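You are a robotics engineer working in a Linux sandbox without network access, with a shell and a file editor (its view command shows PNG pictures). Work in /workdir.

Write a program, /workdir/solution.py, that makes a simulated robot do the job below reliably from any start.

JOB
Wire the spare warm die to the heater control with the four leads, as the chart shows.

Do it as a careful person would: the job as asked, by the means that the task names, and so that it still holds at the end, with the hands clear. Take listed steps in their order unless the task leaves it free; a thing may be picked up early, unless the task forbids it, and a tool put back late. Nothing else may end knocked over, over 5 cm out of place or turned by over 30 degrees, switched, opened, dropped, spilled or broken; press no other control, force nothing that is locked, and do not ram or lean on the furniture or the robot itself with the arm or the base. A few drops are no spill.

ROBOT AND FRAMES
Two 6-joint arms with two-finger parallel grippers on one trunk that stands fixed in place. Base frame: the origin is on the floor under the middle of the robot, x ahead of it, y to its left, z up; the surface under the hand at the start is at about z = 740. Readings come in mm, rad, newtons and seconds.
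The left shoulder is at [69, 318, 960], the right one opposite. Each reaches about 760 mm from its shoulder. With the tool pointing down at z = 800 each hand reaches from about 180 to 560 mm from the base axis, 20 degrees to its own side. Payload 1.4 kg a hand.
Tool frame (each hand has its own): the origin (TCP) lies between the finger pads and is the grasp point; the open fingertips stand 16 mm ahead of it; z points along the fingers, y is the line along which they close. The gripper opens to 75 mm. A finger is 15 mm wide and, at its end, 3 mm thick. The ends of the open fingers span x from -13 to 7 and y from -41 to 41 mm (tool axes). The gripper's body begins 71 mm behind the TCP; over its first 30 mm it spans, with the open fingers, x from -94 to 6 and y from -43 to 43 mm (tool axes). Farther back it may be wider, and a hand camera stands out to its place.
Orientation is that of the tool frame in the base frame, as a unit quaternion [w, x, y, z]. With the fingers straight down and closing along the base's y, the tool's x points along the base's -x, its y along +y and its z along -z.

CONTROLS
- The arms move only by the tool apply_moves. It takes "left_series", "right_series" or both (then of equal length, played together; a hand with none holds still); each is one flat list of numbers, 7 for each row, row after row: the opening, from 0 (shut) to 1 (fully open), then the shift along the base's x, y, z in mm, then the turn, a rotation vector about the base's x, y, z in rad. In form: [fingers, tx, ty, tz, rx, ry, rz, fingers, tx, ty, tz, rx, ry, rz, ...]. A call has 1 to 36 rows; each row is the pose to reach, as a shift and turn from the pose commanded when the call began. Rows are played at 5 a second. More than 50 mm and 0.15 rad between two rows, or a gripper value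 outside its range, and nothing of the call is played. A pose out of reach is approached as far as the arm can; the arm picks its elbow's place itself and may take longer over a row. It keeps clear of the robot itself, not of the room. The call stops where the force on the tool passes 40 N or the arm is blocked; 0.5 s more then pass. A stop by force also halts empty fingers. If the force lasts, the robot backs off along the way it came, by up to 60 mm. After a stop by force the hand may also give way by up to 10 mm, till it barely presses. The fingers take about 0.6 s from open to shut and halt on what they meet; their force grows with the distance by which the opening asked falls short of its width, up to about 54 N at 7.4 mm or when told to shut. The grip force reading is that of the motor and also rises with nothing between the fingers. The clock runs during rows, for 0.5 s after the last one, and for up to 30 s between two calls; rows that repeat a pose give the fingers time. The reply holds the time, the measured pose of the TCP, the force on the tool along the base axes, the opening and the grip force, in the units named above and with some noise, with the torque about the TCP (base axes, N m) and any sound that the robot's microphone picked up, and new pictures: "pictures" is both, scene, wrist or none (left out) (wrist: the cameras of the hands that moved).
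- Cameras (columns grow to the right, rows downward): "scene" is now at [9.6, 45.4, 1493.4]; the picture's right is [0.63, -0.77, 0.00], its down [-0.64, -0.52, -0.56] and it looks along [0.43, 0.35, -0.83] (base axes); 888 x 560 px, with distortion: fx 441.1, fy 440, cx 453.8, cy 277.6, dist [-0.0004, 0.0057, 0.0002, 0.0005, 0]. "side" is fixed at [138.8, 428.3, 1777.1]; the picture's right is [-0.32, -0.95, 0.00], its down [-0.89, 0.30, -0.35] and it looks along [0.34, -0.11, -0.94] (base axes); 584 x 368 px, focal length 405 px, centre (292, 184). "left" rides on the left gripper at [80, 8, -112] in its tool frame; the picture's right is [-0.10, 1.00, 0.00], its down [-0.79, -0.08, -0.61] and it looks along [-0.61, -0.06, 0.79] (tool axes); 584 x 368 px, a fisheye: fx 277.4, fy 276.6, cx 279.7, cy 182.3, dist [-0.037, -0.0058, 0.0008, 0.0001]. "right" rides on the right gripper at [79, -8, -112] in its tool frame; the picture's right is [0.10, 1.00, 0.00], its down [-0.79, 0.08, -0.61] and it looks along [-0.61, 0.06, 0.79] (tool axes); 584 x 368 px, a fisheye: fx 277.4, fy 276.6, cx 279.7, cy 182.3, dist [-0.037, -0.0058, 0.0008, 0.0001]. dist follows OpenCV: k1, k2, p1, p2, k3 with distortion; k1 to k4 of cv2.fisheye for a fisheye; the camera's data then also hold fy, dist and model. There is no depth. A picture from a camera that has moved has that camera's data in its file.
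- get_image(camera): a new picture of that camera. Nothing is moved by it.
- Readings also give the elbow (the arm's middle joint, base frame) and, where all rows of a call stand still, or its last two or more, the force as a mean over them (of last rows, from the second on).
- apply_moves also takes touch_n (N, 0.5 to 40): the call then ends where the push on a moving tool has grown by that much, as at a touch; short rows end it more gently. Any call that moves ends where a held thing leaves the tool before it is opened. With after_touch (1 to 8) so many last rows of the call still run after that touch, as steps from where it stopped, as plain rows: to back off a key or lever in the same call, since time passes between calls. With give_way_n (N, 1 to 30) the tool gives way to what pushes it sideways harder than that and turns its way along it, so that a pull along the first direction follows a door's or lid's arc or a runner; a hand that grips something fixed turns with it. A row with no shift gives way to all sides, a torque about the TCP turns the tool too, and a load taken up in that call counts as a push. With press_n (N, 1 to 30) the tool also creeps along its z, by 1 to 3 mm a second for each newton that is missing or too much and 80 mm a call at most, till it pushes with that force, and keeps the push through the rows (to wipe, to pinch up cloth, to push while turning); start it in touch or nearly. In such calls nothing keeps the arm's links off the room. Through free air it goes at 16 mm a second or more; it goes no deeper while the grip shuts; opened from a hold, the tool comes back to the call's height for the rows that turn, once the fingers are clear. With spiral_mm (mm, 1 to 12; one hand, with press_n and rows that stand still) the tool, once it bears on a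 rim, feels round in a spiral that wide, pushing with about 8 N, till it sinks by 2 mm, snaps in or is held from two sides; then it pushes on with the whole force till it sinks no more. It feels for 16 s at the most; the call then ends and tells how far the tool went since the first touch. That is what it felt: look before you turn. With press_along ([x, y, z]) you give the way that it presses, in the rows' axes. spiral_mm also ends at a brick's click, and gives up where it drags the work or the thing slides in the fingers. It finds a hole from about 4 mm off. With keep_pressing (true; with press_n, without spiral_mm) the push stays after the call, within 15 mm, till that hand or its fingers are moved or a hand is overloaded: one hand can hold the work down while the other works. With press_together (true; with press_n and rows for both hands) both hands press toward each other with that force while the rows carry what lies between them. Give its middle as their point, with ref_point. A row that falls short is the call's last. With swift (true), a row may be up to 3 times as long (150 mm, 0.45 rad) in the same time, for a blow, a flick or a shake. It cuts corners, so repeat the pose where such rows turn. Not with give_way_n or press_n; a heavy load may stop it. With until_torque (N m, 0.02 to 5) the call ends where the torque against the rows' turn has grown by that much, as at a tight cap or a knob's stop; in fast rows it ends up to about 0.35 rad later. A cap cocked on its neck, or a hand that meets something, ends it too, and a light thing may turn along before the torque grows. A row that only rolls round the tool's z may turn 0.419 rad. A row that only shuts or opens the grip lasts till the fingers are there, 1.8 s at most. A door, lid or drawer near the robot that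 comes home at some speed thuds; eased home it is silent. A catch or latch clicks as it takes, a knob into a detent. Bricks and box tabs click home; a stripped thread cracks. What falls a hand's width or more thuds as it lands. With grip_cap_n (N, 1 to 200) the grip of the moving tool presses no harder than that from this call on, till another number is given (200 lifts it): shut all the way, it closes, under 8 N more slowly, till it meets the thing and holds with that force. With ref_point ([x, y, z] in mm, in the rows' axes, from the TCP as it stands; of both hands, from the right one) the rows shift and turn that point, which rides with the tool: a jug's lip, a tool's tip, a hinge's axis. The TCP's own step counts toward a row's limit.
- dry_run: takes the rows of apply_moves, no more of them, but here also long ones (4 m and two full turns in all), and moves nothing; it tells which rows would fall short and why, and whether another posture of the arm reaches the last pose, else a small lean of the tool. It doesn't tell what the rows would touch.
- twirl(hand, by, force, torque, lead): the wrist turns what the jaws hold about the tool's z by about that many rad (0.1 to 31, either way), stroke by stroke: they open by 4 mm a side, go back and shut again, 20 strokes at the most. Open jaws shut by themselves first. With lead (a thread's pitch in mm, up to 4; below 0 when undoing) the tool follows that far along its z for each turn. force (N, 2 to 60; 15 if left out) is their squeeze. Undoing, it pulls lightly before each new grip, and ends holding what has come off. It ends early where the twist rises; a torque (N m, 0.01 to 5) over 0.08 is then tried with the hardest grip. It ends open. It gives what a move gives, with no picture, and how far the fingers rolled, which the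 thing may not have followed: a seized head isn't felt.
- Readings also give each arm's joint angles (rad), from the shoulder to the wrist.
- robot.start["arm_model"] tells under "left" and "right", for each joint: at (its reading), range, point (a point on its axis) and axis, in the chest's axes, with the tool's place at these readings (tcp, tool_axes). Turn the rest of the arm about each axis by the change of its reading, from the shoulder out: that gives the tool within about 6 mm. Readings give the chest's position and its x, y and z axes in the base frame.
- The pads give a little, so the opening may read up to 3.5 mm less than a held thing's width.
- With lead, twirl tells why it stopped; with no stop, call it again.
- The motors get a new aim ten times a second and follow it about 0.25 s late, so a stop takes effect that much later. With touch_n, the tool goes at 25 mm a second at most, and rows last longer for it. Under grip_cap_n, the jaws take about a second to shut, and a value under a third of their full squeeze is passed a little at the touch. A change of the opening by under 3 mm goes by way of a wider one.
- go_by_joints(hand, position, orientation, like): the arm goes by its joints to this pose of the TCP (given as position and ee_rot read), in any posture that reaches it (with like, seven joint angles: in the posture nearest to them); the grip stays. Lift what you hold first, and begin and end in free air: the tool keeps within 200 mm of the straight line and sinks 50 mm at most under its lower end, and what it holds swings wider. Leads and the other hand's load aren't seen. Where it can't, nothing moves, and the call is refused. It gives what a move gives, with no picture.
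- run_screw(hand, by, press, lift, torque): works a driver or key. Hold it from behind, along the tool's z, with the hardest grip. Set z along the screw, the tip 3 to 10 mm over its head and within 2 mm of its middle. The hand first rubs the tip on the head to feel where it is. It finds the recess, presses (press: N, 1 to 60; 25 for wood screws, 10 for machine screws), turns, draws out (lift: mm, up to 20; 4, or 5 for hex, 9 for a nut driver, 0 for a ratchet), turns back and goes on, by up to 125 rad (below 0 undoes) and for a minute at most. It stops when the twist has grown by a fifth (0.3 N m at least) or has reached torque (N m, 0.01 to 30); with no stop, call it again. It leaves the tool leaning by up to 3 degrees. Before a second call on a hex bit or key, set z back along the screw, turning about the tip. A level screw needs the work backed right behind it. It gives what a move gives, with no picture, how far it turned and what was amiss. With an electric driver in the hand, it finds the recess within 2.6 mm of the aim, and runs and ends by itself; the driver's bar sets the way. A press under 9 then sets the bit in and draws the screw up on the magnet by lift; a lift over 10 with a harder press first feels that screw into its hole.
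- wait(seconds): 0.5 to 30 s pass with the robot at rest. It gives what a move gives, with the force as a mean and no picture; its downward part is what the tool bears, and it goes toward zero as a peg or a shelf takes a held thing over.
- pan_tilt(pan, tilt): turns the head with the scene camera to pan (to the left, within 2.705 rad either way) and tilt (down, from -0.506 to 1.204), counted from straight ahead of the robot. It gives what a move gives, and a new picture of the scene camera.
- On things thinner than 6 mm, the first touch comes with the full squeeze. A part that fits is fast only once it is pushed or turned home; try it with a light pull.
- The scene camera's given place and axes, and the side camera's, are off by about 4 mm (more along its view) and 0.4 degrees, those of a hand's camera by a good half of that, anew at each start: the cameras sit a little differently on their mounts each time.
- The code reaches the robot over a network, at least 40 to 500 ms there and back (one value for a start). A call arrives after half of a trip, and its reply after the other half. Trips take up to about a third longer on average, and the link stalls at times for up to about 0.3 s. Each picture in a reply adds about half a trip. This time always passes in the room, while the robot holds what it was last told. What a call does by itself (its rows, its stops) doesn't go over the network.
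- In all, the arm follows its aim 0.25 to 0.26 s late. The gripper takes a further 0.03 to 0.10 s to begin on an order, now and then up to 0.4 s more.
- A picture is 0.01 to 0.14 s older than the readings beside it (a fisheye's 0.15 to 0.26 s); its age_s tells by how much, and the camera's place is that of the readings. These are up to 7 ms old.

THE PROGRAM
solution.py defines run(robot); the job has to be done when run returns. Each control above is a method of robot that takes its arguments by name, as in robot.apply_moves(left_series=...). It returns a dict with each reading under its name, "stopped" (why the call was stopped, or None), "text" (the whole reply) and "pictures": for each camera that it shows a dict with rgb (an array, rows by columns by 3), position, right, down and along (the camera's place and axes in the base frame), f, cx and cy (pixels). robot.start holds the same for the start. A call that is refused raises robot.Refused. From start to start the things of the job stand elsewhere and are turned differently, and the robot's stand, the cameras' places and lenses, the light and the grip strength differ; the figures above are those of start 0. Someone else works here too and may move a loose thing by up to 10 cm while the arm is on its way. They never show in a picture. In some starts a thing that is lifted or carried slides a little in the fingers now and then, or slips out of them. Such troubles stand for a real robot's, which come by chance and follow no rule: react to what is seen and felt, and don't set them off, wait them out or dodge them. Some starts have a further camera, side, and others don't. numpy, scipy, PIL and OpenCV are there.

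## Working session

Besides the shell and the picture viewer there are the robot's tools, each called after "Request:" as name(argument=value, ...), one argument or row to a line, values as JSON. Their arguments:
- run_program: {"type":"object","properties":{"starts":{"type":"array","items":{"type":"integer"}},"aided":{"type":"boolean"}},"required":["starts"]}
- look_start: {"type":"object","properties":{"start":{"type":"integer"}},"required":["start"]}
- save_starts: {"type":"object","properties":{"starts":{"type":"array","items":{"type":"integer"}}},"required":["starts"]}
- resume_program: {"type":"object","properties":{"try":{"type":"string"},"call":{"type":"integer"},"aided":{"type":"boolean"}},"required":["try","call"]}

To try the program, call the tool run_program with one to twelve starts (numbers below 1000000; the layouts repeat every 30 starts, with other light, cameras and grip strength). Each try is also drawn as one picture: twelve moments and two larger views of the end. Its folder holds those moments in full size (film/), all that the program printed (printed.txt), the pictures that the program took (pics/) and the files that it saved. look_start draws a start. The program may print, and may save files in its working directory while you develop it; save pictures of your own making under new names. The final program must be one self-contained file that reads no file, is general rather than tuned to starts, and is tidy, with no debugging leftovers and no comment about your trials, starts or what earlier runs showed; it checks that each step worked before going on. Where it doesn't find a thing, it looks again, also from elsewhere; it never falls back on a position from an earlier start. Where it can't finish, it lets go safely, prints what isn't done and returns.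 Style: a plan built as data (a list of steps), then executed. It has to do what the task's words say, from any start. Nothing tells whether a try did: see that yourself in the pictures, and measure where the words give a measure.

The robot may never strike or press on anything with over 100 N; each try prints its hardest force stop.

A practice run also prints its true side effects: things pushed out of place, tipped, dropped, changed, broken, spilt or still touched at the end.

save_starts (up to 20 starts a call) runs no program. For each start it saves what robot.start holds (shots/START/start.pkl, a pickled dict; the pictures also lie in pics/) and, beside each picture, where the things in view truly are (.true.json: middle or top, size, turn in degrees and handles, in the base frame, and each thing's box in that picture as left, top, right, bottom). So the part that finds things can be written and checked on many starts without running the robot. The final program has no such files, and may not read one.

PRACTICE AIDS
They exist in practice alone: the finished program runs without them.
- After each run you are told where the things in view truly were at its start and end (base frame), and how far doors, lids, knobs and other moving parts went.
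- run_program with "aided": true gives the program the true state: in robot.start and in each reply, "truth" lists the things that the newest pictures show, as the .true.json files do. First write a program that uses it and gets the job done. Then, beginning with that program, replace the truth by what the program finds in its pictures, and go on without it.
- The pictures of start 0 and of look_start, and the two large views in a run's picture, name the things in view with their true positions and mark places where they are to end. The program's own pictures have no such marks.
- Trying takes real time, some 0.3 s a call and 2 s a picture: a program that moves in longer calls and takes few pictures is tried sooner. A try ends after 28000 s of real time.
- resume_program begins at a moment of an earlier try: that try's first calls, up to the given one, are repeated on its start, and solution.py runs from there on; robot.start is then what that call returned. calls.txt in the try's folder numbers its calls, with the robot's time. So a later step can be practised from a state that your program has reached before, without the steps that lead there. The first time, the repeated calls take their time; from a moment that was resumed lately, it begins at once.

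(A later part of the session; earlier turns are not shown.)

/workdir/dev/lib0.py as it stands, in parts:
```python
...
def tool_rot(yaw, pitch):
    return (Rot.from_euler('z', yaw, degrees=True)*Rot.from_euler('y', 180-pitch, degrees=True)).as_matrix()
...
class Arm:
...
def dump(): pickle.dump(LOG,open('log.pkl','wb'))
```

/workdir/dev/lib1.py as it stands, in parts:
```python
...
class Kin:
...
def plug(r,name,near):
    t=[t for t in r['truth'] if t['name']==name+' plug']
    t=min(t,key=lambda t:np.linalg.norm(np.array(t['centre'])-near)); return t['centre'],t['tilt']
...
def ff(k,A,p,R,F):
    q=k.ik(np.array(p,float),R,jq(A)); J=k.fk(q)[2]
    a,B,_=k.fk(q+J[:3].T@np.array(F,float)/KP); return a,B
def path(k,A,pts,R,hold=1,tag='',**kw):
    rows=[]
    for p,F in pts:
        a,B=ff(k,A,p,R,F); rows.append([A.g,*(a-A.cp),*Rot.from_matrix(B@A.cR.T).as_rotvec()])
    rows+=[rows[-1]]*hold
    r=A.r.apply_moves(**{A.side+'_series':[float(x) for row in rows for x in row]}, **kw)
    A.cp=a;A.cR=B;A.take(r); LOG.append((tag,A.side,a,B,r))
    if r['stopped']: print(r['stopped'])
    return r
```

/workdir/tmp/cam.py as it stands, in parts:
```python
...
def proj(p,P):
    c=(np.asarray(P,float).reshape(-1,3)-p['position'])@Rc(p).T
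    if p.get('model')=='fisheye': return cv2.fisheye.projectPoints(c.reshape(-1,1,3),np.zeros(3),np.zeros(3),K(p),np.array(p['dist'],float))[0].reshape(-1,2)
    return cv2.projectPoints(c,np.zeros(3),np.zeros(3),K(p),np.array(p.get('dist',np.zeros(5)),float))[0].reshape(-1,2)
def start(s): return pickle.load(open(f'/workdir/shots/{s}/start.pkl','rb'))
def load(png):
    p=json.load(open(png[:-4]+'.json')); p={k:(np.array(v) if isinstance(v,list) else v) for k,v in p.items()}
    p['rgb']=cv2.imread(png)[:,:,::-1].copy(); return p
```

Request:
resume_program(
  try="007_start13",
  call=18,
  aided=true,
)

```text
start 13: the program crashed; ended at 50 s after 20 calls; force stops 0; side effects: hl red lead a is still touched; picture: runs/009_start13/film.png
truly, at the start (base frame, mm): red lead middle [437.0, 281.0, 743.0]; red plug middle [438.0, 521.0, 747.0], turned 128.0 degrees; red plug middle [438.0, 41.0, 747.0], turned -137.0 degrees; orange lead middle [314.0, 273.0, 743.0]; orange plug middle [338.0, 511.0, 747.0], turned 111.0 degrees; orange plug middle [291.0, 34.0, 747.0], turned -135.0 degrees; green lead middle [494.0, 444.0, 743.0]; green plug middle [472.0, 693.0, 747.0], turned 83.0 degrees; green plug middle [515.0, 195.0, 747.0], turned -80.0 degrees; blue lead middle [370.0, 368.0, 743.0]; blue plug middle [355.0, 618.0, 747.0], turned 71.0 degrees; blue plug middle [383.0, 119.0, 747.0], turned -68.0 degrees
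truly, at the end (base frame, mm): red lead middle [420.0, 351.0, 752.0]; red plug middle [525.0, 520.0, 785.0], turned 114.0 degrees; red plug middle [429.0, 117.0, 747.0], turned 153.0 degrees; orange lead middle [314.0, 273.0, 743.0]; orange plug middle [338.0, 511.0, 747.0], turned 111.0 degrees; orange plug middle [291.0, 34.0, 747.0], turned -135.0 degrees; green lead middle [494.0, 444.0, 743.0]; green plug middle [472.0, 693.0, 747.0], turned 83.0 degrees; green plug middle [515.0, 195.0, 747.0], turned -80.0 degrees; blue lead middle [370.0, 368.0, 743.0]; blue plug middle [355.0, 618.0, 747.0], turned 72.0 degrees; blue plug middle [383.0, 119.0, 747.0], turned -68.0 degrees; wiring chart middle [773.0, 296.0, 903.0], turned -98.0 degrees; fuse carton middle [840.0, 780.0, 757.0], turned -84.0 degrees
peck 0 0 at [507.5 521.5 793.2] 0 ([511.0, 520.0, 785.0], 91)
     3 0 [509.9 521.8 794. ] [-0.23 -0.22 -0.11] [-4.45, -2.18, 0.72] ([514.0, 521.0, 785.0], 91) None
     4 1 [512.5 521.8 794.8] [ 0.05 -0.48 -0.25] [-0.77, -0.43, -0.24] ([516.0, 521.0, 786.0], 91) None
     4 2 [513.  521.5 794.8] [ 0.09 -0.37 -0.36] [0.46, 1.81, -0.7] ([516.0, 521.0, 786.0], 91) None
peck 0 -1.5 at [508.8 521.6 792. ] 4 ([513.0, 519.0, 783.0], 90)
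     3 0 [511.  521.5 790.3] [-0.23 -0.   -0.11] [-5.49, -3.25, 1.19] ([515.0, 520.0, 782.0], 90) None
     4 1 [513.7 521.1 793.2] [-0.38 -0.22 -0.04] [-3.56, -0.68, 0.39] ([517.0, 520.0, 785.0], 91) None
     4 2 [514.2 521.1 793.4] [-0.31 -0.36 -0.25] [-4.28, -1.37, 0.06] ([517.0, 520.0, 785.0], 91) None
     6 3 [514.7 521.  793.4] [-0.16 -0.37 -0.33] [-7.18, -2.56, 0.04] ([518.0, 520.0, 785.0], 91) None
     9 5 [516.  520.6 793.8] [-0.2  -0.37 -0.22] [-9.43, -2.43, 0.08] ([518.0, 520.0, 785.0], 91) None
     12 7 [518.8 520.6 794. ] [-0.56 -0.21 -0.22] [-9.7, -0.92, 2.2] ([520.0, 520.0, 785.0], 91) []
     14 10 [520.  520.1 794.5] [-0.45 -0.22 -0.18] [-17.01, -2.97, 0.88] ([521.0, 520.0, 785.0], 90) []
     14 13 [524.4 520.3 794.7] [ 0.23 -0.74 -0.44] [-15.9, -1.52, 0.34] ([525.0, 520.0, 785.0], 91) []
     14 16 [525.2 519.7 795.1] [ 0.22 -0.95 -0.44] [-18.08, -0.75, 1.25] ([525.0, 520.0, 785.0], 91) []
Traceback (most recent call last):
  File "solution.py", line 82, in run
    r=path(k,L,[(c+d*X,f*X)],R,hold=2)
  File "solution.py", line 59, in path
    r=A.r.apply_moves(**{A.side+'_series':[float(x) for row in rows for x in row]}, **kw)
Refused: row 1 steps farther than a row can; nothing moved
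```

```bash
cd /workdir; d=$(ls -d runs/* | tail -1); echo $d; cut -c1-200 $d/printed.txt | head -120
```

```text
runs/009_start13
peck 0 0 at [507.5 521.5 793.2] 0 ([511.0, 520.0, 785.0], 91)
     3 0 [509.9 521.8 794. ] [-0.23 -0.22 -0.11] [-4.45, -2.18, 0.72] ([514.0, 521.0, 785.0], 91) None
     4 1 [512.5 521.8 794.8] [ 0.05 -0.48 -0.25] [-0.77, -0.43, -0.24] ([516.0, 521.0, 786.0], 91) None
     4 2 [513.  521.5 794.8] [ 0.09 -0.37 -0.36] [0.46, 1.81, -0.7] ([516.0, 521.0, 786.0], 91) None
peck 0 -1.5 at [508.8 521.6 792. ] 4 ([513.0, 519.0, 783.0], 90)
     3 0 [511.  521.5 790.3] [-0.23 -0.   -0.11] [-5.49, -3.25, 1.19] ([515.0, 520.0, 782.0], 90) None
     4 1 [513.7 521.1 793.2] [-0.38 -0.22 -0.04] [-3.56, -0.68, 0.39] ([517.0, 520.0, 785.0], 91) None
     4 2 [514.2 521.1 793.4] [-0.31 -0.36 -0.25] [-4.28, -1.37, 0.06] ([517.0, 520.0, 785.0], 91) None
     6 3 [514.7 521.  793.4] [-0.16 -0.37 -0.33] [-7.18, -2.56, 0.04] ([518.0, 520.0, 785.0], 91) None
     9 5 [516.  520.6 793.8] [-0.2  -0.37 -0.22] [-9.43, -2.43, 0.08] ([518.0, 520.0, 785.0], 91) None
     12 7 [518.8 520.6 794. ] [-0.56 -0.21 -0.22] [-9.7, -0.92, 2.2] ([520.0, 520.0, 785.0], 91) []
     14 10 [520.  520.1 794.5] [-0.45 -0.22 -0.18] [-17.01, -2.97, 0.88] ([521.0, 520.0, 785.0], 90) []
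     14 13 [524.4 520.3 794.7] [ 0.23 -0.74 -0.44] [-15.9, -1.52, 0.34] ([525.0, 520.0, 785.0], 91) []
     14 16 [525.2 519.7 795.1] [ 0.22 -0.95 -0.44] [-18.08, -0.75, 1.25] ([525.0, 520.0, 785.0], 91) []
Traceback (most recent call last):
  File "solution.py", line 82, in run
    r=path(k,L,[(c+d*X,f*X)],R,hold=2)
  File "solution.py", line 59, in path
    r=A.r.apply_moves(**{A.side+'_series':[float(x) for row in rows for x in row]}, **kw)
Refused: row 1 steps farther than a row can; nothing moved
```

```bash
cd /workdir; python3 - <<'E'
s=open('dev/lib1.py').read()
s=s.replace("""        a,B=ff(k,A,p,R,F); rows.append([A.g,*(a-A.cp),*Rot.from_matrix(B@A.cR.T).as_rotvec()])
""","""        a,B=ff(k,A,p,R,F); new=np.array([A.g,*(a-A.cp),*Rot.from_matrix(B@A.cR.T).as_rotvec()]); old=rows[-1] if rows else np.r_[A.g,np.zeros(6)]
        n=int(np.ceil(max(.5,np.linalg.norm((new-old)[1:4])/25,np.linalg.norm((new-old)[4:])/.1)))
        rows+=[old+(new-old)*i/n for i in range(1,n+1)]
""")
open('dev/lib1.py','w').write(s)
E
cat > dev/e5.py <<'E'
def snd(r): return [x for x in r['text'].split('\n') if 'sound' in x or 'click' in x or 'heard' in x]
def run(robot):
    L=Arm(robot,'left'); L.g=0; k=Kin(robot.start,'left')
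    R=tool_rot(-2.5,36.5)
    L.cp=np.array([508.44,519.84,791.6]); L.cR=R
    X=np.array([1.,0,0])
    for n,(dy,dz) in enumerate([(0,0),(1,0),(2,0),(3,0),(-1,0),(-2,0),(-3,0),(0,1),(0,2),(0,3),(0,-1),(0,-2),(0,-3),(0,0)]):
        goal=np.array([509.5,521.1+dy,793.4+dz]); c=goal.copy()
        for i in range(6):
            path(k,L,[(c,0*X)],R)
            e=goal-L.p
            if np.abs(e[1:]).max()<.5 and abs(e[0])<1.5: break
            c=c+.7*e
        print('peck',dy,dz,'at',L.p,i,plug(L.last,'red',L.p))
        for d,f in [(3,0),(4,1.5),(5,4),(6,7)]:
            r=path(k,L,[(c+d*X,f*X)],R,hold=1)
            print('    ',d,f,L.p,np.degrees(Rot.from_matrix(L.R@R.T).as_rotvec()),plug(r,'red',L.p),snd(r))
        if n==13:
            for d,f in [(12,7),(14,9),(14,11),(14,13),(14,16),(14,5),(14,0),(14,-2),(14,-4),(14,-6),(14,-8),(14,-10),(14,-13),(14,-16),(14,-20)]:
                r=path(k,L,[(c+d*X,f*X)],R,hold=2,**({'pictures':'wrist'} if f in(0,16) else {}))
                print('    ',d,f,L.p,np.degrees(Rot.from_matrix(L.R@R.T).as_rotvec()),r['left_mean force'],plug(r,'red',L.p),snd(r))
                if L.p[0]<510: break
        for f in (0,-3,-6,-9,-12):
            path(k,L,[(c-2*X,f*X)],R,hold=1)
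            if L.p[0]<511: break
        print('   out at',f)
    dump()
E
cat dev/lib0.py dev/lib1.py dev/e5.py > solution.py
```

```text
(no output)
```

Request:
resume_program(
  try="007_start13",
  call=18,
  aided=true,
)

```text
start 13: the program ran to its end; ended at 216 s after 166 calls; force stops 0; side effects: hl red lead a is still touched; picture: runs/010_start13/film.png
truly, at the start (base frame, mm): red lead middle [437.0, 281.0, 743.0]; red plug middle [438.0, 521.0, 747.0], turned 128.0 degrees; red plug middle [438.0, 41.0, 747.0], turned -137.0 degrees; orange lead middle [314.0, 273.0, 743.0]; orange plug middle [338.0, 511.0, 747.0], turned 111.0 degrees; orange plug middle [291.0, 34.0, 747.0], turned -135.0 degrees; green lead middle [494.0, 444.0, 743.0]; green plug middle [472.0, 693.0, 747.0], turned 83.0 degrees; green plug middle [515.0, 195.0, 747.0], turned -80.0 degrees; blue lead middle [370.0, 368.0, 743.0]; blue plug middle [355.0, 618.0, 747.0], turned 71.0 degrees; blue plug middle [383.0, 119.0, 747.0], turned -68.0 degrees
truly, at the end (base frame, mm): red lead middle [417.0, 353.0, 748.0]; red plug middle [521.0, 519.0, 782.0], turned 134.0 degrees; red plug middle [428.0, 120.0, 747.0], turned 164.0 degrees; orange lead middle [314.0, 273.0, 743.0]; orange plug middle [338.0, 511.0, 747.0], turned 111.0 degrees; orange plug middle [291.0, 34.0, 747.0], turned -135.0 degrees; green lead middle [494.0, 444.0, 743.0]; green plug middle [472.0, 693.0, 747.0], turned 83.0 degrees; green plug middle [515.0, 195.0, 747.0], turned -80.0 degrees; blue lead middle [369.0, 368.0, 743.0]; blue plug middle [355.0, 618.0, 747.0], turned 70.0 degrees; blue plug middle [383.0, 119.0, 747.0], turned -68.0 degrees; wiring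 chart middle [773.0, 296.0, 903.0], turned -98.0 degrees; fuse carton middle [840.0, 780.0, 757.0], turned -84.0 degrees
 3 0 [511.8 520.9 791.8] [ 0.28 -0.01  0.18] ([516.0, 519.0, 783.0], 88) []
     4 1.5 [513.9 520.6 795.4] [ 0.35 -0.12 -0.04] ([517.0, 520.0, 786.0], 88) []
     5 4 [514.7 520.9 795.2] [ 0.28 -0.23 -0.18] ([517.0, 520.0, 786.0], 88) []
     6 7 [517.4 520.7 795.3] [ 0.23 -0.59 -0.44] ([519.0, 520.0, 786.0], 88) []
   out at -3
peck 0 0 at [510.  521.4 793.8] 5 ([514.0, 519.0, 785.0], 88)
     3 0 [510.2 520.5 790.8] [-0.22  0.25 -0.11] ([514.0, 519.0, 782.0], 88) []
     4 1.5 [514.3 521.1 794.7] [ 0.06 -0.37 -0.26] ([517.0, 520.0, 786.0], 89) []
     5 4 [515.2 520.7 794.6] [ 0.06 -0.37 -0.26] ([518.0, 520.0, 786.0], 89) []
     6 7 [517.5 520.9 794.7] [ 0.01 -0.95 -0.51] ([519.0, 520.0, 785.0], 89) []
     12 7 [518.8 520.4 795. ] [-0.41  0.   -0.29] [-14.44, -3.49, 2.75] ([520.0, 520.0, 786.0], 88) []
     14 9 [523.6 520.4 795.3] [-0.74 -0.21 -0.4 ] [-15.63, -3.93, 2.49] ([525.0, 520.0, 786.0], 88) ['heard: snap']
     14 11 [524.1 520.3 795.7] [-0.67 -0.21 -0.25] [-8.6, 2.38, 1.42] ([525.0, 520.0, 786.0], 88) []
     14 13 [524.8 519.9 795.9] [-0.49 -0.58 -0.43] [-12.23, 1.74, 0.93] ([525.0, 520.0, 786.0], 88) []
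stopped in row 3 (left hand): the arm was blocked; the commanded pose is now the measured one
     14 16 [521.4 520.7 794.1] [-0.69  0.15  0.22] [-14.16, 1.73, 0.54] ([525.0, 520.0, 786.0], 88) []
     14 5 [517.2 525.6 792.1] [-3.64  2.83  1.64] [-3.84, -6.76, 13.14] ([524.0, 520.0, 786.0], 86) []
     14 0 [515.1 525.5 790.6] [-5.25  3.81  1.83] [-4.05, -7.6, 18.5] ([524.0, 520.0, 786.0], 86) []
     14 -2 [513.8 525.6 788.3] [-6.7   3.95  2.19] [-0.75, -6.71, 21.11] ([524.0, 520.0, 785.0], 90) []
     14 -4 [512.4 525.  785.5] [-7.37  4.54  2.81] [-1.0, -6.57, 22.15] ([524.0, 519.0, 783.0], 94) []
     14 -6 [510.5 524.2 783.7] [-7.8   5.14  2.67] [-0.72, -7.79, 24.06] ([523.0, 519.0, 783.0], 95) []
stopped in row 3 (left hand): the arm was blocked (hand on something outside); the commanded pose is now the measured one
     14 -8 [517.4 523.9 790.8] [-8.5   3.34  1.72] [-1.91, -9.5, 24.72] ([523.0, 519.0, 783.0], 95) []
     14 -10 [516.6 524.  790.2] [-8.16  3.47  1.83] [3.98, 0.73, 1.53] ([523.0, 519.0, 783.0], 95) []
     14 -13 [515.  523.7 789.9] [-8.22  3.84  2.05] [8.82, 3.23, 1.29] ([523.0, 519.0, 783.0], 95) []
     14 -16 [514.  523.5 789.6] [-8.15  3.95  2.19] [11.12, 1.87, 0.47] ([523.0, 519.0, 783.0], 95) []
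     14 -20 [511.2 523.7 789.1] [-8.07  4.42  2.34] [10.59, -1.01, 1.61] ([522.0, 519.0, 783.0], 95) []
   out at -12
```

```bash
cd /workdir; d=$(ls -d runs/* | tail -1); echo $d; cut -c1-200 $d/printed.txt | head -72
```

```text
runs/010_start13
peck 0 0 at [509.6 520.5 792.2] 5 ([513.0, 519.0, 784.0], 91)
     3 0 [510.9 521.2 793.7] [-0.33  0.14 -0.14] ([515.0, 520.0, 785.0], 91) []
     4 1.5 [512.8 521.  793.4] [-0.23 -0.   -0.11] ([516.0, 520.0, 785.0], 91) []
     5 4 [515.2 520.7 793.8] [ 0.17 -0.23 -0.22] ([518.0, 520.0, 785.0], 91) []
     6 7 [517.2 520.  794.2] [ 0.42 -0.34 -0.25] ([519.0, 520.0, 785.0], 91) []
   out at -6
peck 1 0 at [510.7 522.6 794.5] 5 ([515.0, 521.0, 786.0], 91)
     3 0 [511.3 522.2 793.9] [0.   0.39 0.33] ([515.0, 521.0, 785.0], 91) []
     4 1.5 [513.4 520.7 793.3] [-0.26  0.14  0.  ] ([516.0, 520.0, 785.0], 91) []
     5 4 [515.  520.8 793.9] [-0.05 -0.01 -0.29] ([517.0, 520.0, 785.0], 91) []
     6 7 [517.1 520.5 793.8] [ 0.09 -0.48 -0.36] ([519.0, 520.0, 785.0], 91) []
   out at -3
peck 2 0 at [509.7 523.4 793.8] 4 ([514.0, 522.0, 785.0], 91)
     3 0 [511.1 523.2 793.7] [ 0.1   0.14 -0.  ] ([515.0, 522.0, 785.0], 91) []
     4 1.5 [513.2 521.1 793.4] [-0.33  0.25 -0.14] ([517.0, 520.0, 785.0], 91) []
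     5 4 [515.5 520.7 793.9] [-0.16 -0.11 -0.33] ([518.0, 520.0, 785.0], 91) []
     6 7 [517.1 520.5 794.1] [-0.13 -0.37 -0.44] ([519.0, 520.0, 785.0], 91) []
   out at -3
peck 3 0 at [510.2 523.7 793. ] 4 ([514.0, 522.0, 784.0], 91)
     3 0 [511.1 523.1 793.3] [ 0.06 -0.12  0.11] ([515.0, 522.0, 785.0], 91) []
     4 1.5 [513.3 520.8 793.5] [-0.12 -0.   -0.07] ([516.0, 520.0, 785.0], 91) []
     5 4 [514.7 520.6 793.8] [ 0.27 -0.34 -0.18] ([517.0, 520.0, 785.0], 91) []
     6 7 [517.1 520.6 793.9] [ 0.16 -0.59 -0.58] ([519.0, 520.0, 784.0], 91) []
   out at -3
peck -1 0 at [509.2 520.3 793.1] 1 ([513.0, 520.0, 785.0], 91)
     3 0 [512.  521.4 796.3] [0.07 0.14 0.11] ([515.0, 521.0, 788.0], 91) []
     4 1.5 [513.4 520.5 794. ] [-0.07  0.39  0.18] ([516.0, 520.0, 785.0], 90) []
     5 4 [515.3 520.3 794.6] [-0.04  0.39  0.07] ([518.0, 520.0, 785.0], 90) []
     6 7 [518.  520.6 795.2] [-0.01  0.14 -0.04] ([519.0, 520.0, 785.0], 90) []
   out at -3
peck -2 0 at [510.  519.7 794. ] 5 ([514.0, 518.0, 785.0], 90)
     3 0 [511.7 519.7 795.3] [-0.18  0.39  0.15] ([515.0, 519.0, 787.0], 90) []
     4 1.5 [512.7 519.3 796.5] [-0.25  0.4   0.36] ([516.0, 519.0, 788.0], 90) []
     5 4 [513.4 519.5 796.7] [-0.18  0.36  0.14] ([516.0, 519.0, 788.0], 90) []
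     6 7 [514.1 519.2 797.3] [-0.11  0.25 -0.07] ([516.0, 519.0, 788.0], 90) []
   out at 0
peck -3 0 at [508.9 517.9 793.8] 5 ([513.0, 516.0, 785.0], 90)
     3 0 [511.8 518.2 796.5] [-0.01 -0.12 -0.04] ([515.0, 518.0, 788.0], 90) []
     4 1.5 [512.4 517.9 796.9] [ 0.1   0.14 -0.  ] ([515.0, 517.0, 788.0], 90) []
     5 4 [513.3 517.2 797.1] [-0.04 -0.01  0.07] ([516.0, 517.0, 788.0], 90) []
     6 7 [514.3 517.1 797.4] [-0.01 -0.12 -0.04] ([516.0, 517.0, 788.0], 90) []
   out at 0
peck 0 1 at [509.4 521.  794.7] 2 ([514.0, 518.0, 786.0], 90)
     3 0 [512.  521.6 795.2] [0.21 0.13 0.04] ([516.0, 519.0, 787.0], 90) []
     4 1.5 [513.  521.2 794.3] [0.18 0.39 0.14] ([516.0, 520.0, 785.0], 89) []
     5 4 [513.9 520.6 794.8] [ 0.25  0.24 -0.07] ([516.0, 520.0, 785.0], 89) []
     6 7 [517.7 520.4 794.9] [ 0.28 -0.23 -0.18] ([519.0, 520.0, 785.0], 90) []
   out at -3
peck 0 2 at [509.3 521.5 796.3] 5 ([514.0, 519.0, 788.0], 89)
     3 0 [511.7 521.6 798. ] [-0.11  0.5  -0.07] ([515.0, 520.0, 789.0], 89) []
     4 1.5 [512.7 521.2 797.8] [-0.29  0.62 -0.25] ([516.0, 520.0, 788.0], 89) []
     5 4 [513.5 520.9 797.3] [-0.4   0.51 -0.29] ([516.0, 520.0, 788.0], 89) []
     6 7 [517.1 520.6 795.4] [-0.37  0.   -0.4 ] ([519.0, 520.0, 786.0], 89) []
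   out at 0
peck 0 3 at [510.6 520.3 797.7] 5 ([514.0, 519.0, 789.0], 89)
     3 0 [512.1 521.5 796.3] [-0.08  0.14 -0.18] ([516.0, 520.0, 788.0], 89) []
     4 1.5 [513.4 520.9 796.2] [-0.22  0.25 -0.11] ([516.0, 520.0, 787.0], 89) []
     5 4 [514.6 520.6 795.2] [ 0.06 -0.12 -0.25] ([517.0, 520.0, 786.0], 88) []
     6 7 [515.9 520.4 795.7] [ 0.17 -0.34 -0.22] ([518.0, 520.0, 786.0], 88) []
   out at -3
peck 0 -1 at [509.9 521.2 792.8] 2 ([513.0, 521.0, 784.0], 88)
     3 0 [512.2 520.8 794.6] [0.1  0.14 0.36] ([515.0, 520.0, 786.0], 88) []
     4 1.5 [513.4 520.5 794.7] [ 0.06 -0.01  0.11] ([516.0, 520.0, 786.0], 88) []
     5 4 [515.6 520.3 794.9] [ 0.27 -0.48  0.18] ([518.0, 520.0, 786.0], 88) []
     6 7 [518.2 520.  795.2] [ 0.27 -0.48 -0.18] ([519.0, 520.0, 786.0], 88) []
   out at -6
peck 0 -2 at [510.2 521.3 791.5] 2 ([514.0, 520.0, 783.0], 88)
     3 0 [510.9 519.7 790.3] [ 0.    0.39 -0.04] ([514.0, 519.0, 782.0], 87) []
     4 1.5 [512.5 519.3 791.3] [-0.01  0.14 -0.04] ([515.0, 519.0, 782.0], 88) []
     5 4 [513.6 519.1 791.5] [-0.04  0.14  0.07] ([516.0, 519.0, 782.0], 88) []
     6 7 [514.4 519.  792.2] [-0.01 -0.01 -0.04] ([516.0, 519.0, 782.0], 87) []
   out at 0
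```

```bash
cd /workdir/tmp; cat > rect2.py <<'E'
from cam import *
g,C=pickle.load(open('ba1.pkl','rb'))
S=10
Yh=np.r_[g[4]+g[5]*np.array([1.5,.5,-.5,-1.5]),-g[4]+g[6]*np.array([1.5,.5,-.5,-1.5])]
def rect(p,y0):
    Y,Z=np.meshgrid(y0+np.arange(20,-20,-1/S),g[3]+np.arange(55,-15,-1/S))
    c,s=np.cos(g[2]),np.sin(g[2])
    P=np.c_[(g[0]-s*Y).ravel(),(g[1]+c*Y).ravel(),Z.ravel()]
    uv=proj(p,P).astype(np.float32).reshape(*Y.shape,2)
    return cv2.remap(p['rgb'],uv[...,0],uv[...,1],cv2.INTER_CUBIC).mean(2)
use=[(3,4),(1,3),(1,2,4),(2,6),(3,7),(5,4,7),(5,6),(6,4)]
T=[np.mean([rect(C[i],Yh[k]) for i in use[k]],0) for k in range(8)]
pickle.dump(T,open('labels.pkl','wb'))
o=[]
for t in T:
    t=cv2.cvtColor(cv2.normalize(t,None,0,255,cv2.NORM_MINMAX).astype(np.uint8),cv2.COLOR_GRAY2BGR)
    t[::50,::4]=(0,0,255); t[::4,::50]=(0,0,255); o.append(t)
cv2.imwrite('a.png',np.vstack([np.hstack(o[:4]),np.hstack(o[4:])]))
E
python3 rect2.py
```

```text
(no output)
```

View /workdir/tmp/a.png

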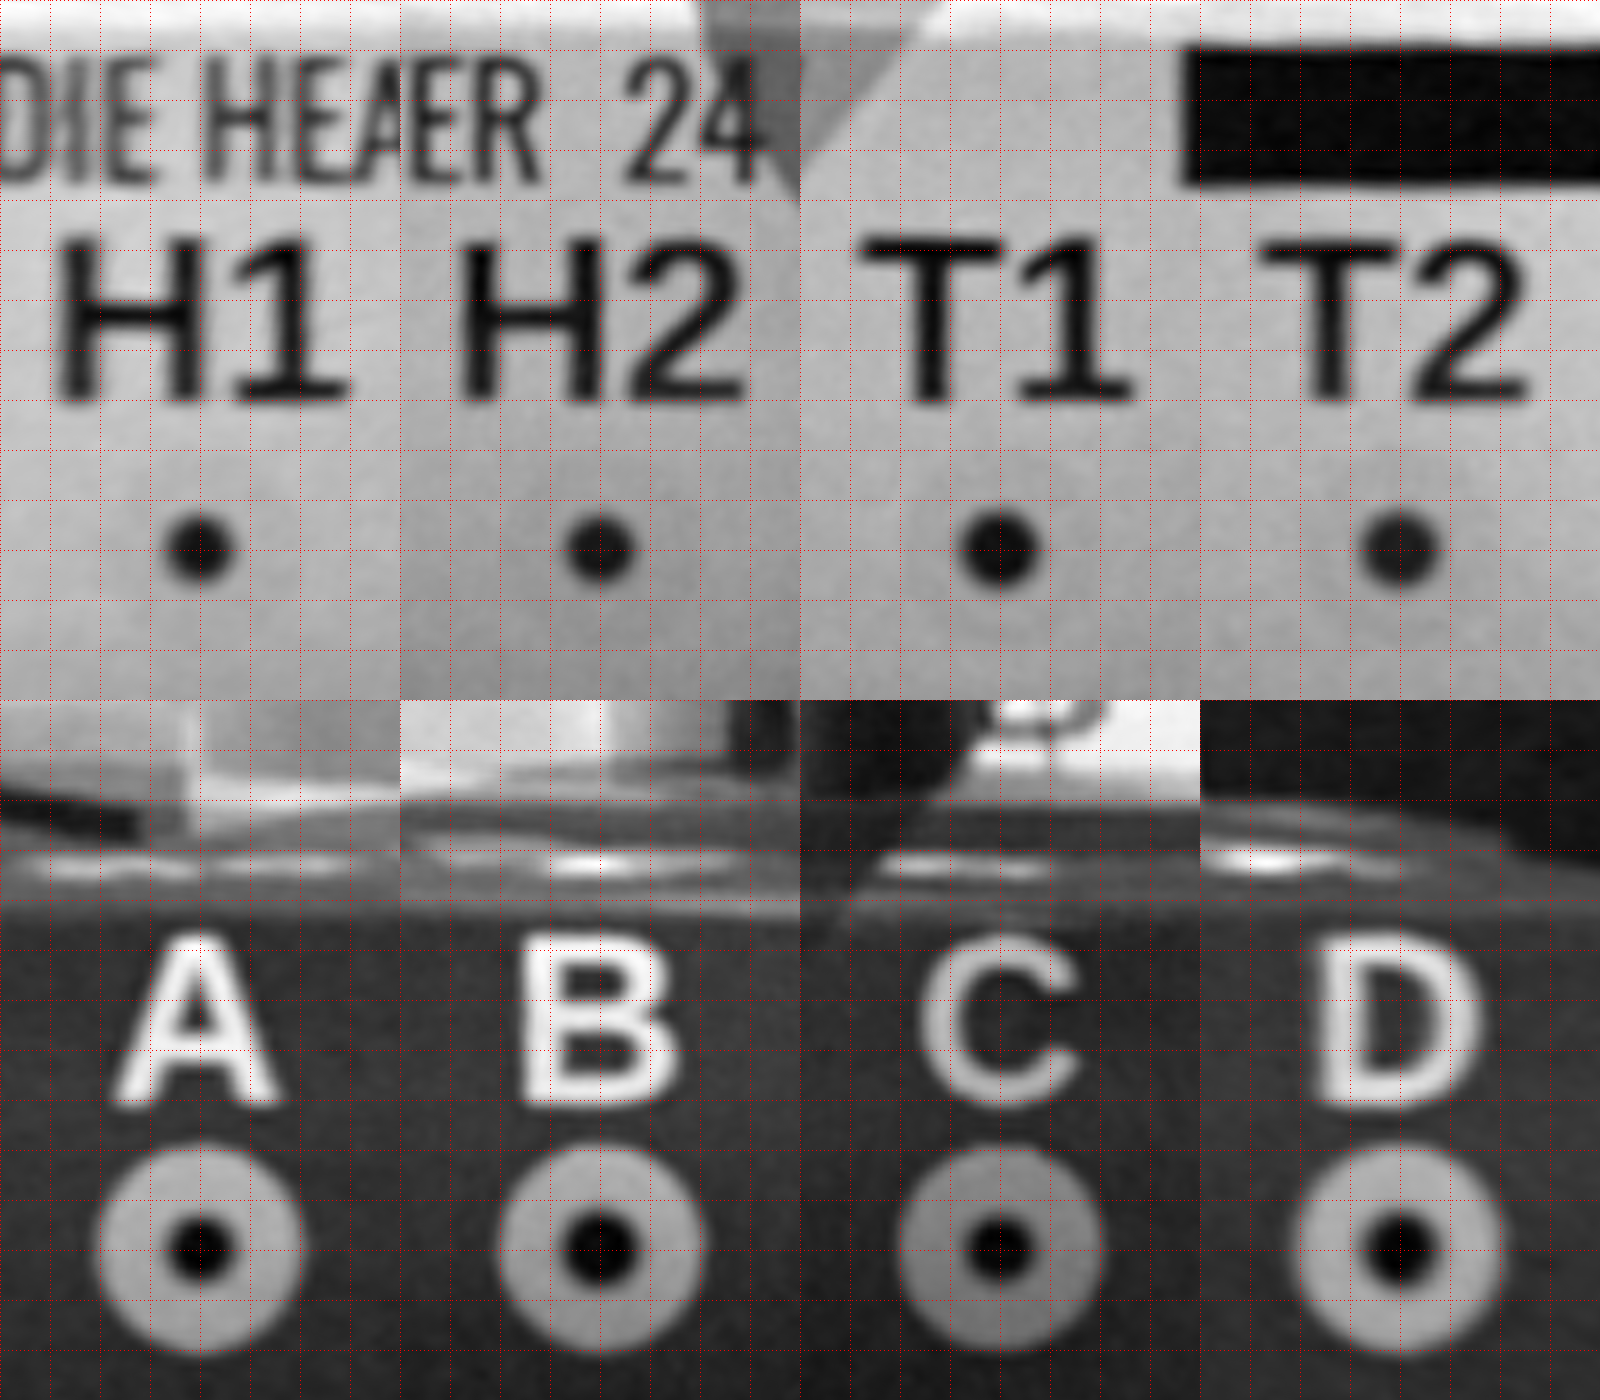

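Request:
save_starts(
  starts=[30,31,32,33,34,35,36,37,38,39,40,41,42,43,44,45,46,47,48,49],
)

```text
shots/30: start.pkl, pics/000_scene.true.json, pics/000_right.true.json, pics/000_left.true.json, pics/000_side.true.json
shots/31: start.pkl, pics/000_scene.true.json, pics/000_right.true.json, pics/000_left.true.json, pics/000_side.true.json
shots/32: start.pkl, pics/000_scene.true.json, pics/000_right.true.json, pics/000_left.true.json, pics/000_side.true.json
shots/33: start.pkl, pics/000_scene.true.json, pics/000_right.true.json, pics/000_left.true.json, pics/000_side.true.json
shots/34: start.pkl, pics/000_scene.true.json, pics/000_right.true.json, pics/000_left.true.json, pics/000_side.true.json
shots/35: start.pkl, pics/000_scene.true.json, pics/000_right.true.json, pics/000_left.true.json, pics/000_side.true.json
shots/36: start.pkl, pics/000_scene.true.json, pics/000_right.true.json, pics/000_left.true.json, pics/000_side.true.json
shots/37: start.pkl, pics/000_scene.true.json, pics/000_right.true.json, pics/000_left.true.json, pics/000_side.true.json
shots/38: start.pkl, pics/000_scene.true.json, pics/000_right.true.json, pics/000_left.true.json, pics/000_side.true.json
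shots/39: start.pkl, pics/000_scene.true.json, pics/000_right.true.json, pics/000_left.true.json, pics/000_side.true.json
shots/40: start.pkl, pics/000_scene.true.json, pics/000_right.true.json, pics/000_left.true.json, pics/000_side.true.json
shots/41: start.pkl, pics/000_scene.true.json, pics/000_right.true.json, pics/000_left.true.json, pics/000_side.true.json
shots/42: start.pkl, pics/000_scene.true.json, pics/000_right.true.json, pics/000_left.true.json, pics/000_side.true.json
shots/43: start.pkl, pics/000_scene.true.json, pics/000_right.true.json, pics/000_left.true.json, pics/000_side.true.json
shots/44: start.pkl, pics/000_scene.true.json, pics/000_right.true.json, pics/000_left.true.json, pics/000_side.true.json
shots/45: start.pkl, pics/000_scene.true.json, pics/000_right.true.json, pics/000_left.true.json, pics/000_side.true.json
shots/46: start.pkl, pics/000_scene.true.json, pics/000_right.true.json, pics/000_left.true.json, pics/000_side.true.json
shots/47: start.pkl, pics/000_scene.true.json, pics/000_right.true.json, pics/000_left.true.json, pics/000_side.true.json
shots/48: start.pkl, pics/000_scene.true.json, pics/000_right.true.json, pics/000_left.true.json, pics/000_side.true.json
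shots/49: start.pkl, pics/000_scene.true.json, pics/000_right.true.json, pics/000_left.true.json, pics/000_side.true.json
```

```bash
cd /workdir/tmp; cat > col.py <<'E'
from cam import *
import glob,os
rows=[]
for s in range(50):
    d=start(s); row=[]
    for c in ('scene','left'):
        p=d['pictures'][c]; th=json.load(open(f'../shots/{s}/pics/000_{c}.true.json'))['things']
        for col in ('red','orange','green','blue'):
            t=[t for t in th if t['name']==col+' plug' and 'box' in t]
            im=np.zeros((40,40,3),np.uint8)
            if t:
                t=max(t,key=lambda t:(t['box'][2]-t['box'][0])*(t['box'][3]-t['box'][1])); u,v=proj(p,[t['centre']])[0]
                im=cv2.getRectSubPix(p['rgb'],(40,40),(float(u),float(v)))[:,:,::-1]
            row.append(cv2.resize(im,None,fx=2,fy=2))
    r=np.hstack(row).copy(); cv2.putText(r,str(s),(2,12),0,.45,(255,0,255),1); rows.append(r)
rows.append(rows[0]*0)
cv2.imwrite('a.png',np.hstack([np.vstack(rows[i*17:i*17+17]) for i in range(3)]))
E
python3 col.py; python3 - <<'E'
import json,glob
for s in (2,32,0,30,15,45):
    th={}
    for f in glob.glob(f'/workdir/shots/{s}/pics/*.true.json'):
        for t in json.load(open(f))['things']: th[(t['name'],tuple(t['centre']))]=t
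    print(s,' '.join(f"{k[0].split()[0][0]}{[int(x) for x in k[1]]}" for k in sorted(th) if 'plug' in k[0]))
E
```

```text
2 b[368, 691, 747] b[383, 192, 747] g[603, -7, 747] o[318, 515, 747] o[322, 36, 747] r[432, 506, 747] r[479, 28, 747]
32 b[368, 691, 747] b[383, 192, 747] g[603, -7, 747] o[318, 515, 747] o[322, 36, 747] r[432, 506, 747] r[479, 28, 747]
0 b[523, 184, 747] b[523, 684, 747] g[499, 549, 747] g[502, 49, 747] o[279, 534, 747] o[325, 57, 747] r[381, 38, 747] r[426, 515, 747]
30 b[523, 183, 747] b[524, 684, 747] g[500, 549, 747] g[502, 49, 747] o[279, 534, 747] o[325, 57, 747] r[382, 37, 747] r[426, 515, 747]
15 b[220, 363, 747] b[533, -28, 747] g[158, 450, 747] g[534, 121, 747] o[197, 242, 747] o[599, -17, 747] r[236, 496, 747] r[477, 81, 747]
45 b[220, 363, 747] b[533, -28, 747] g[158, 450, 747] g[534, 121, 747] o[197, 242, 747] o[599, -17, 747] r[236, 496, 747] r[477, 81, 747]
```

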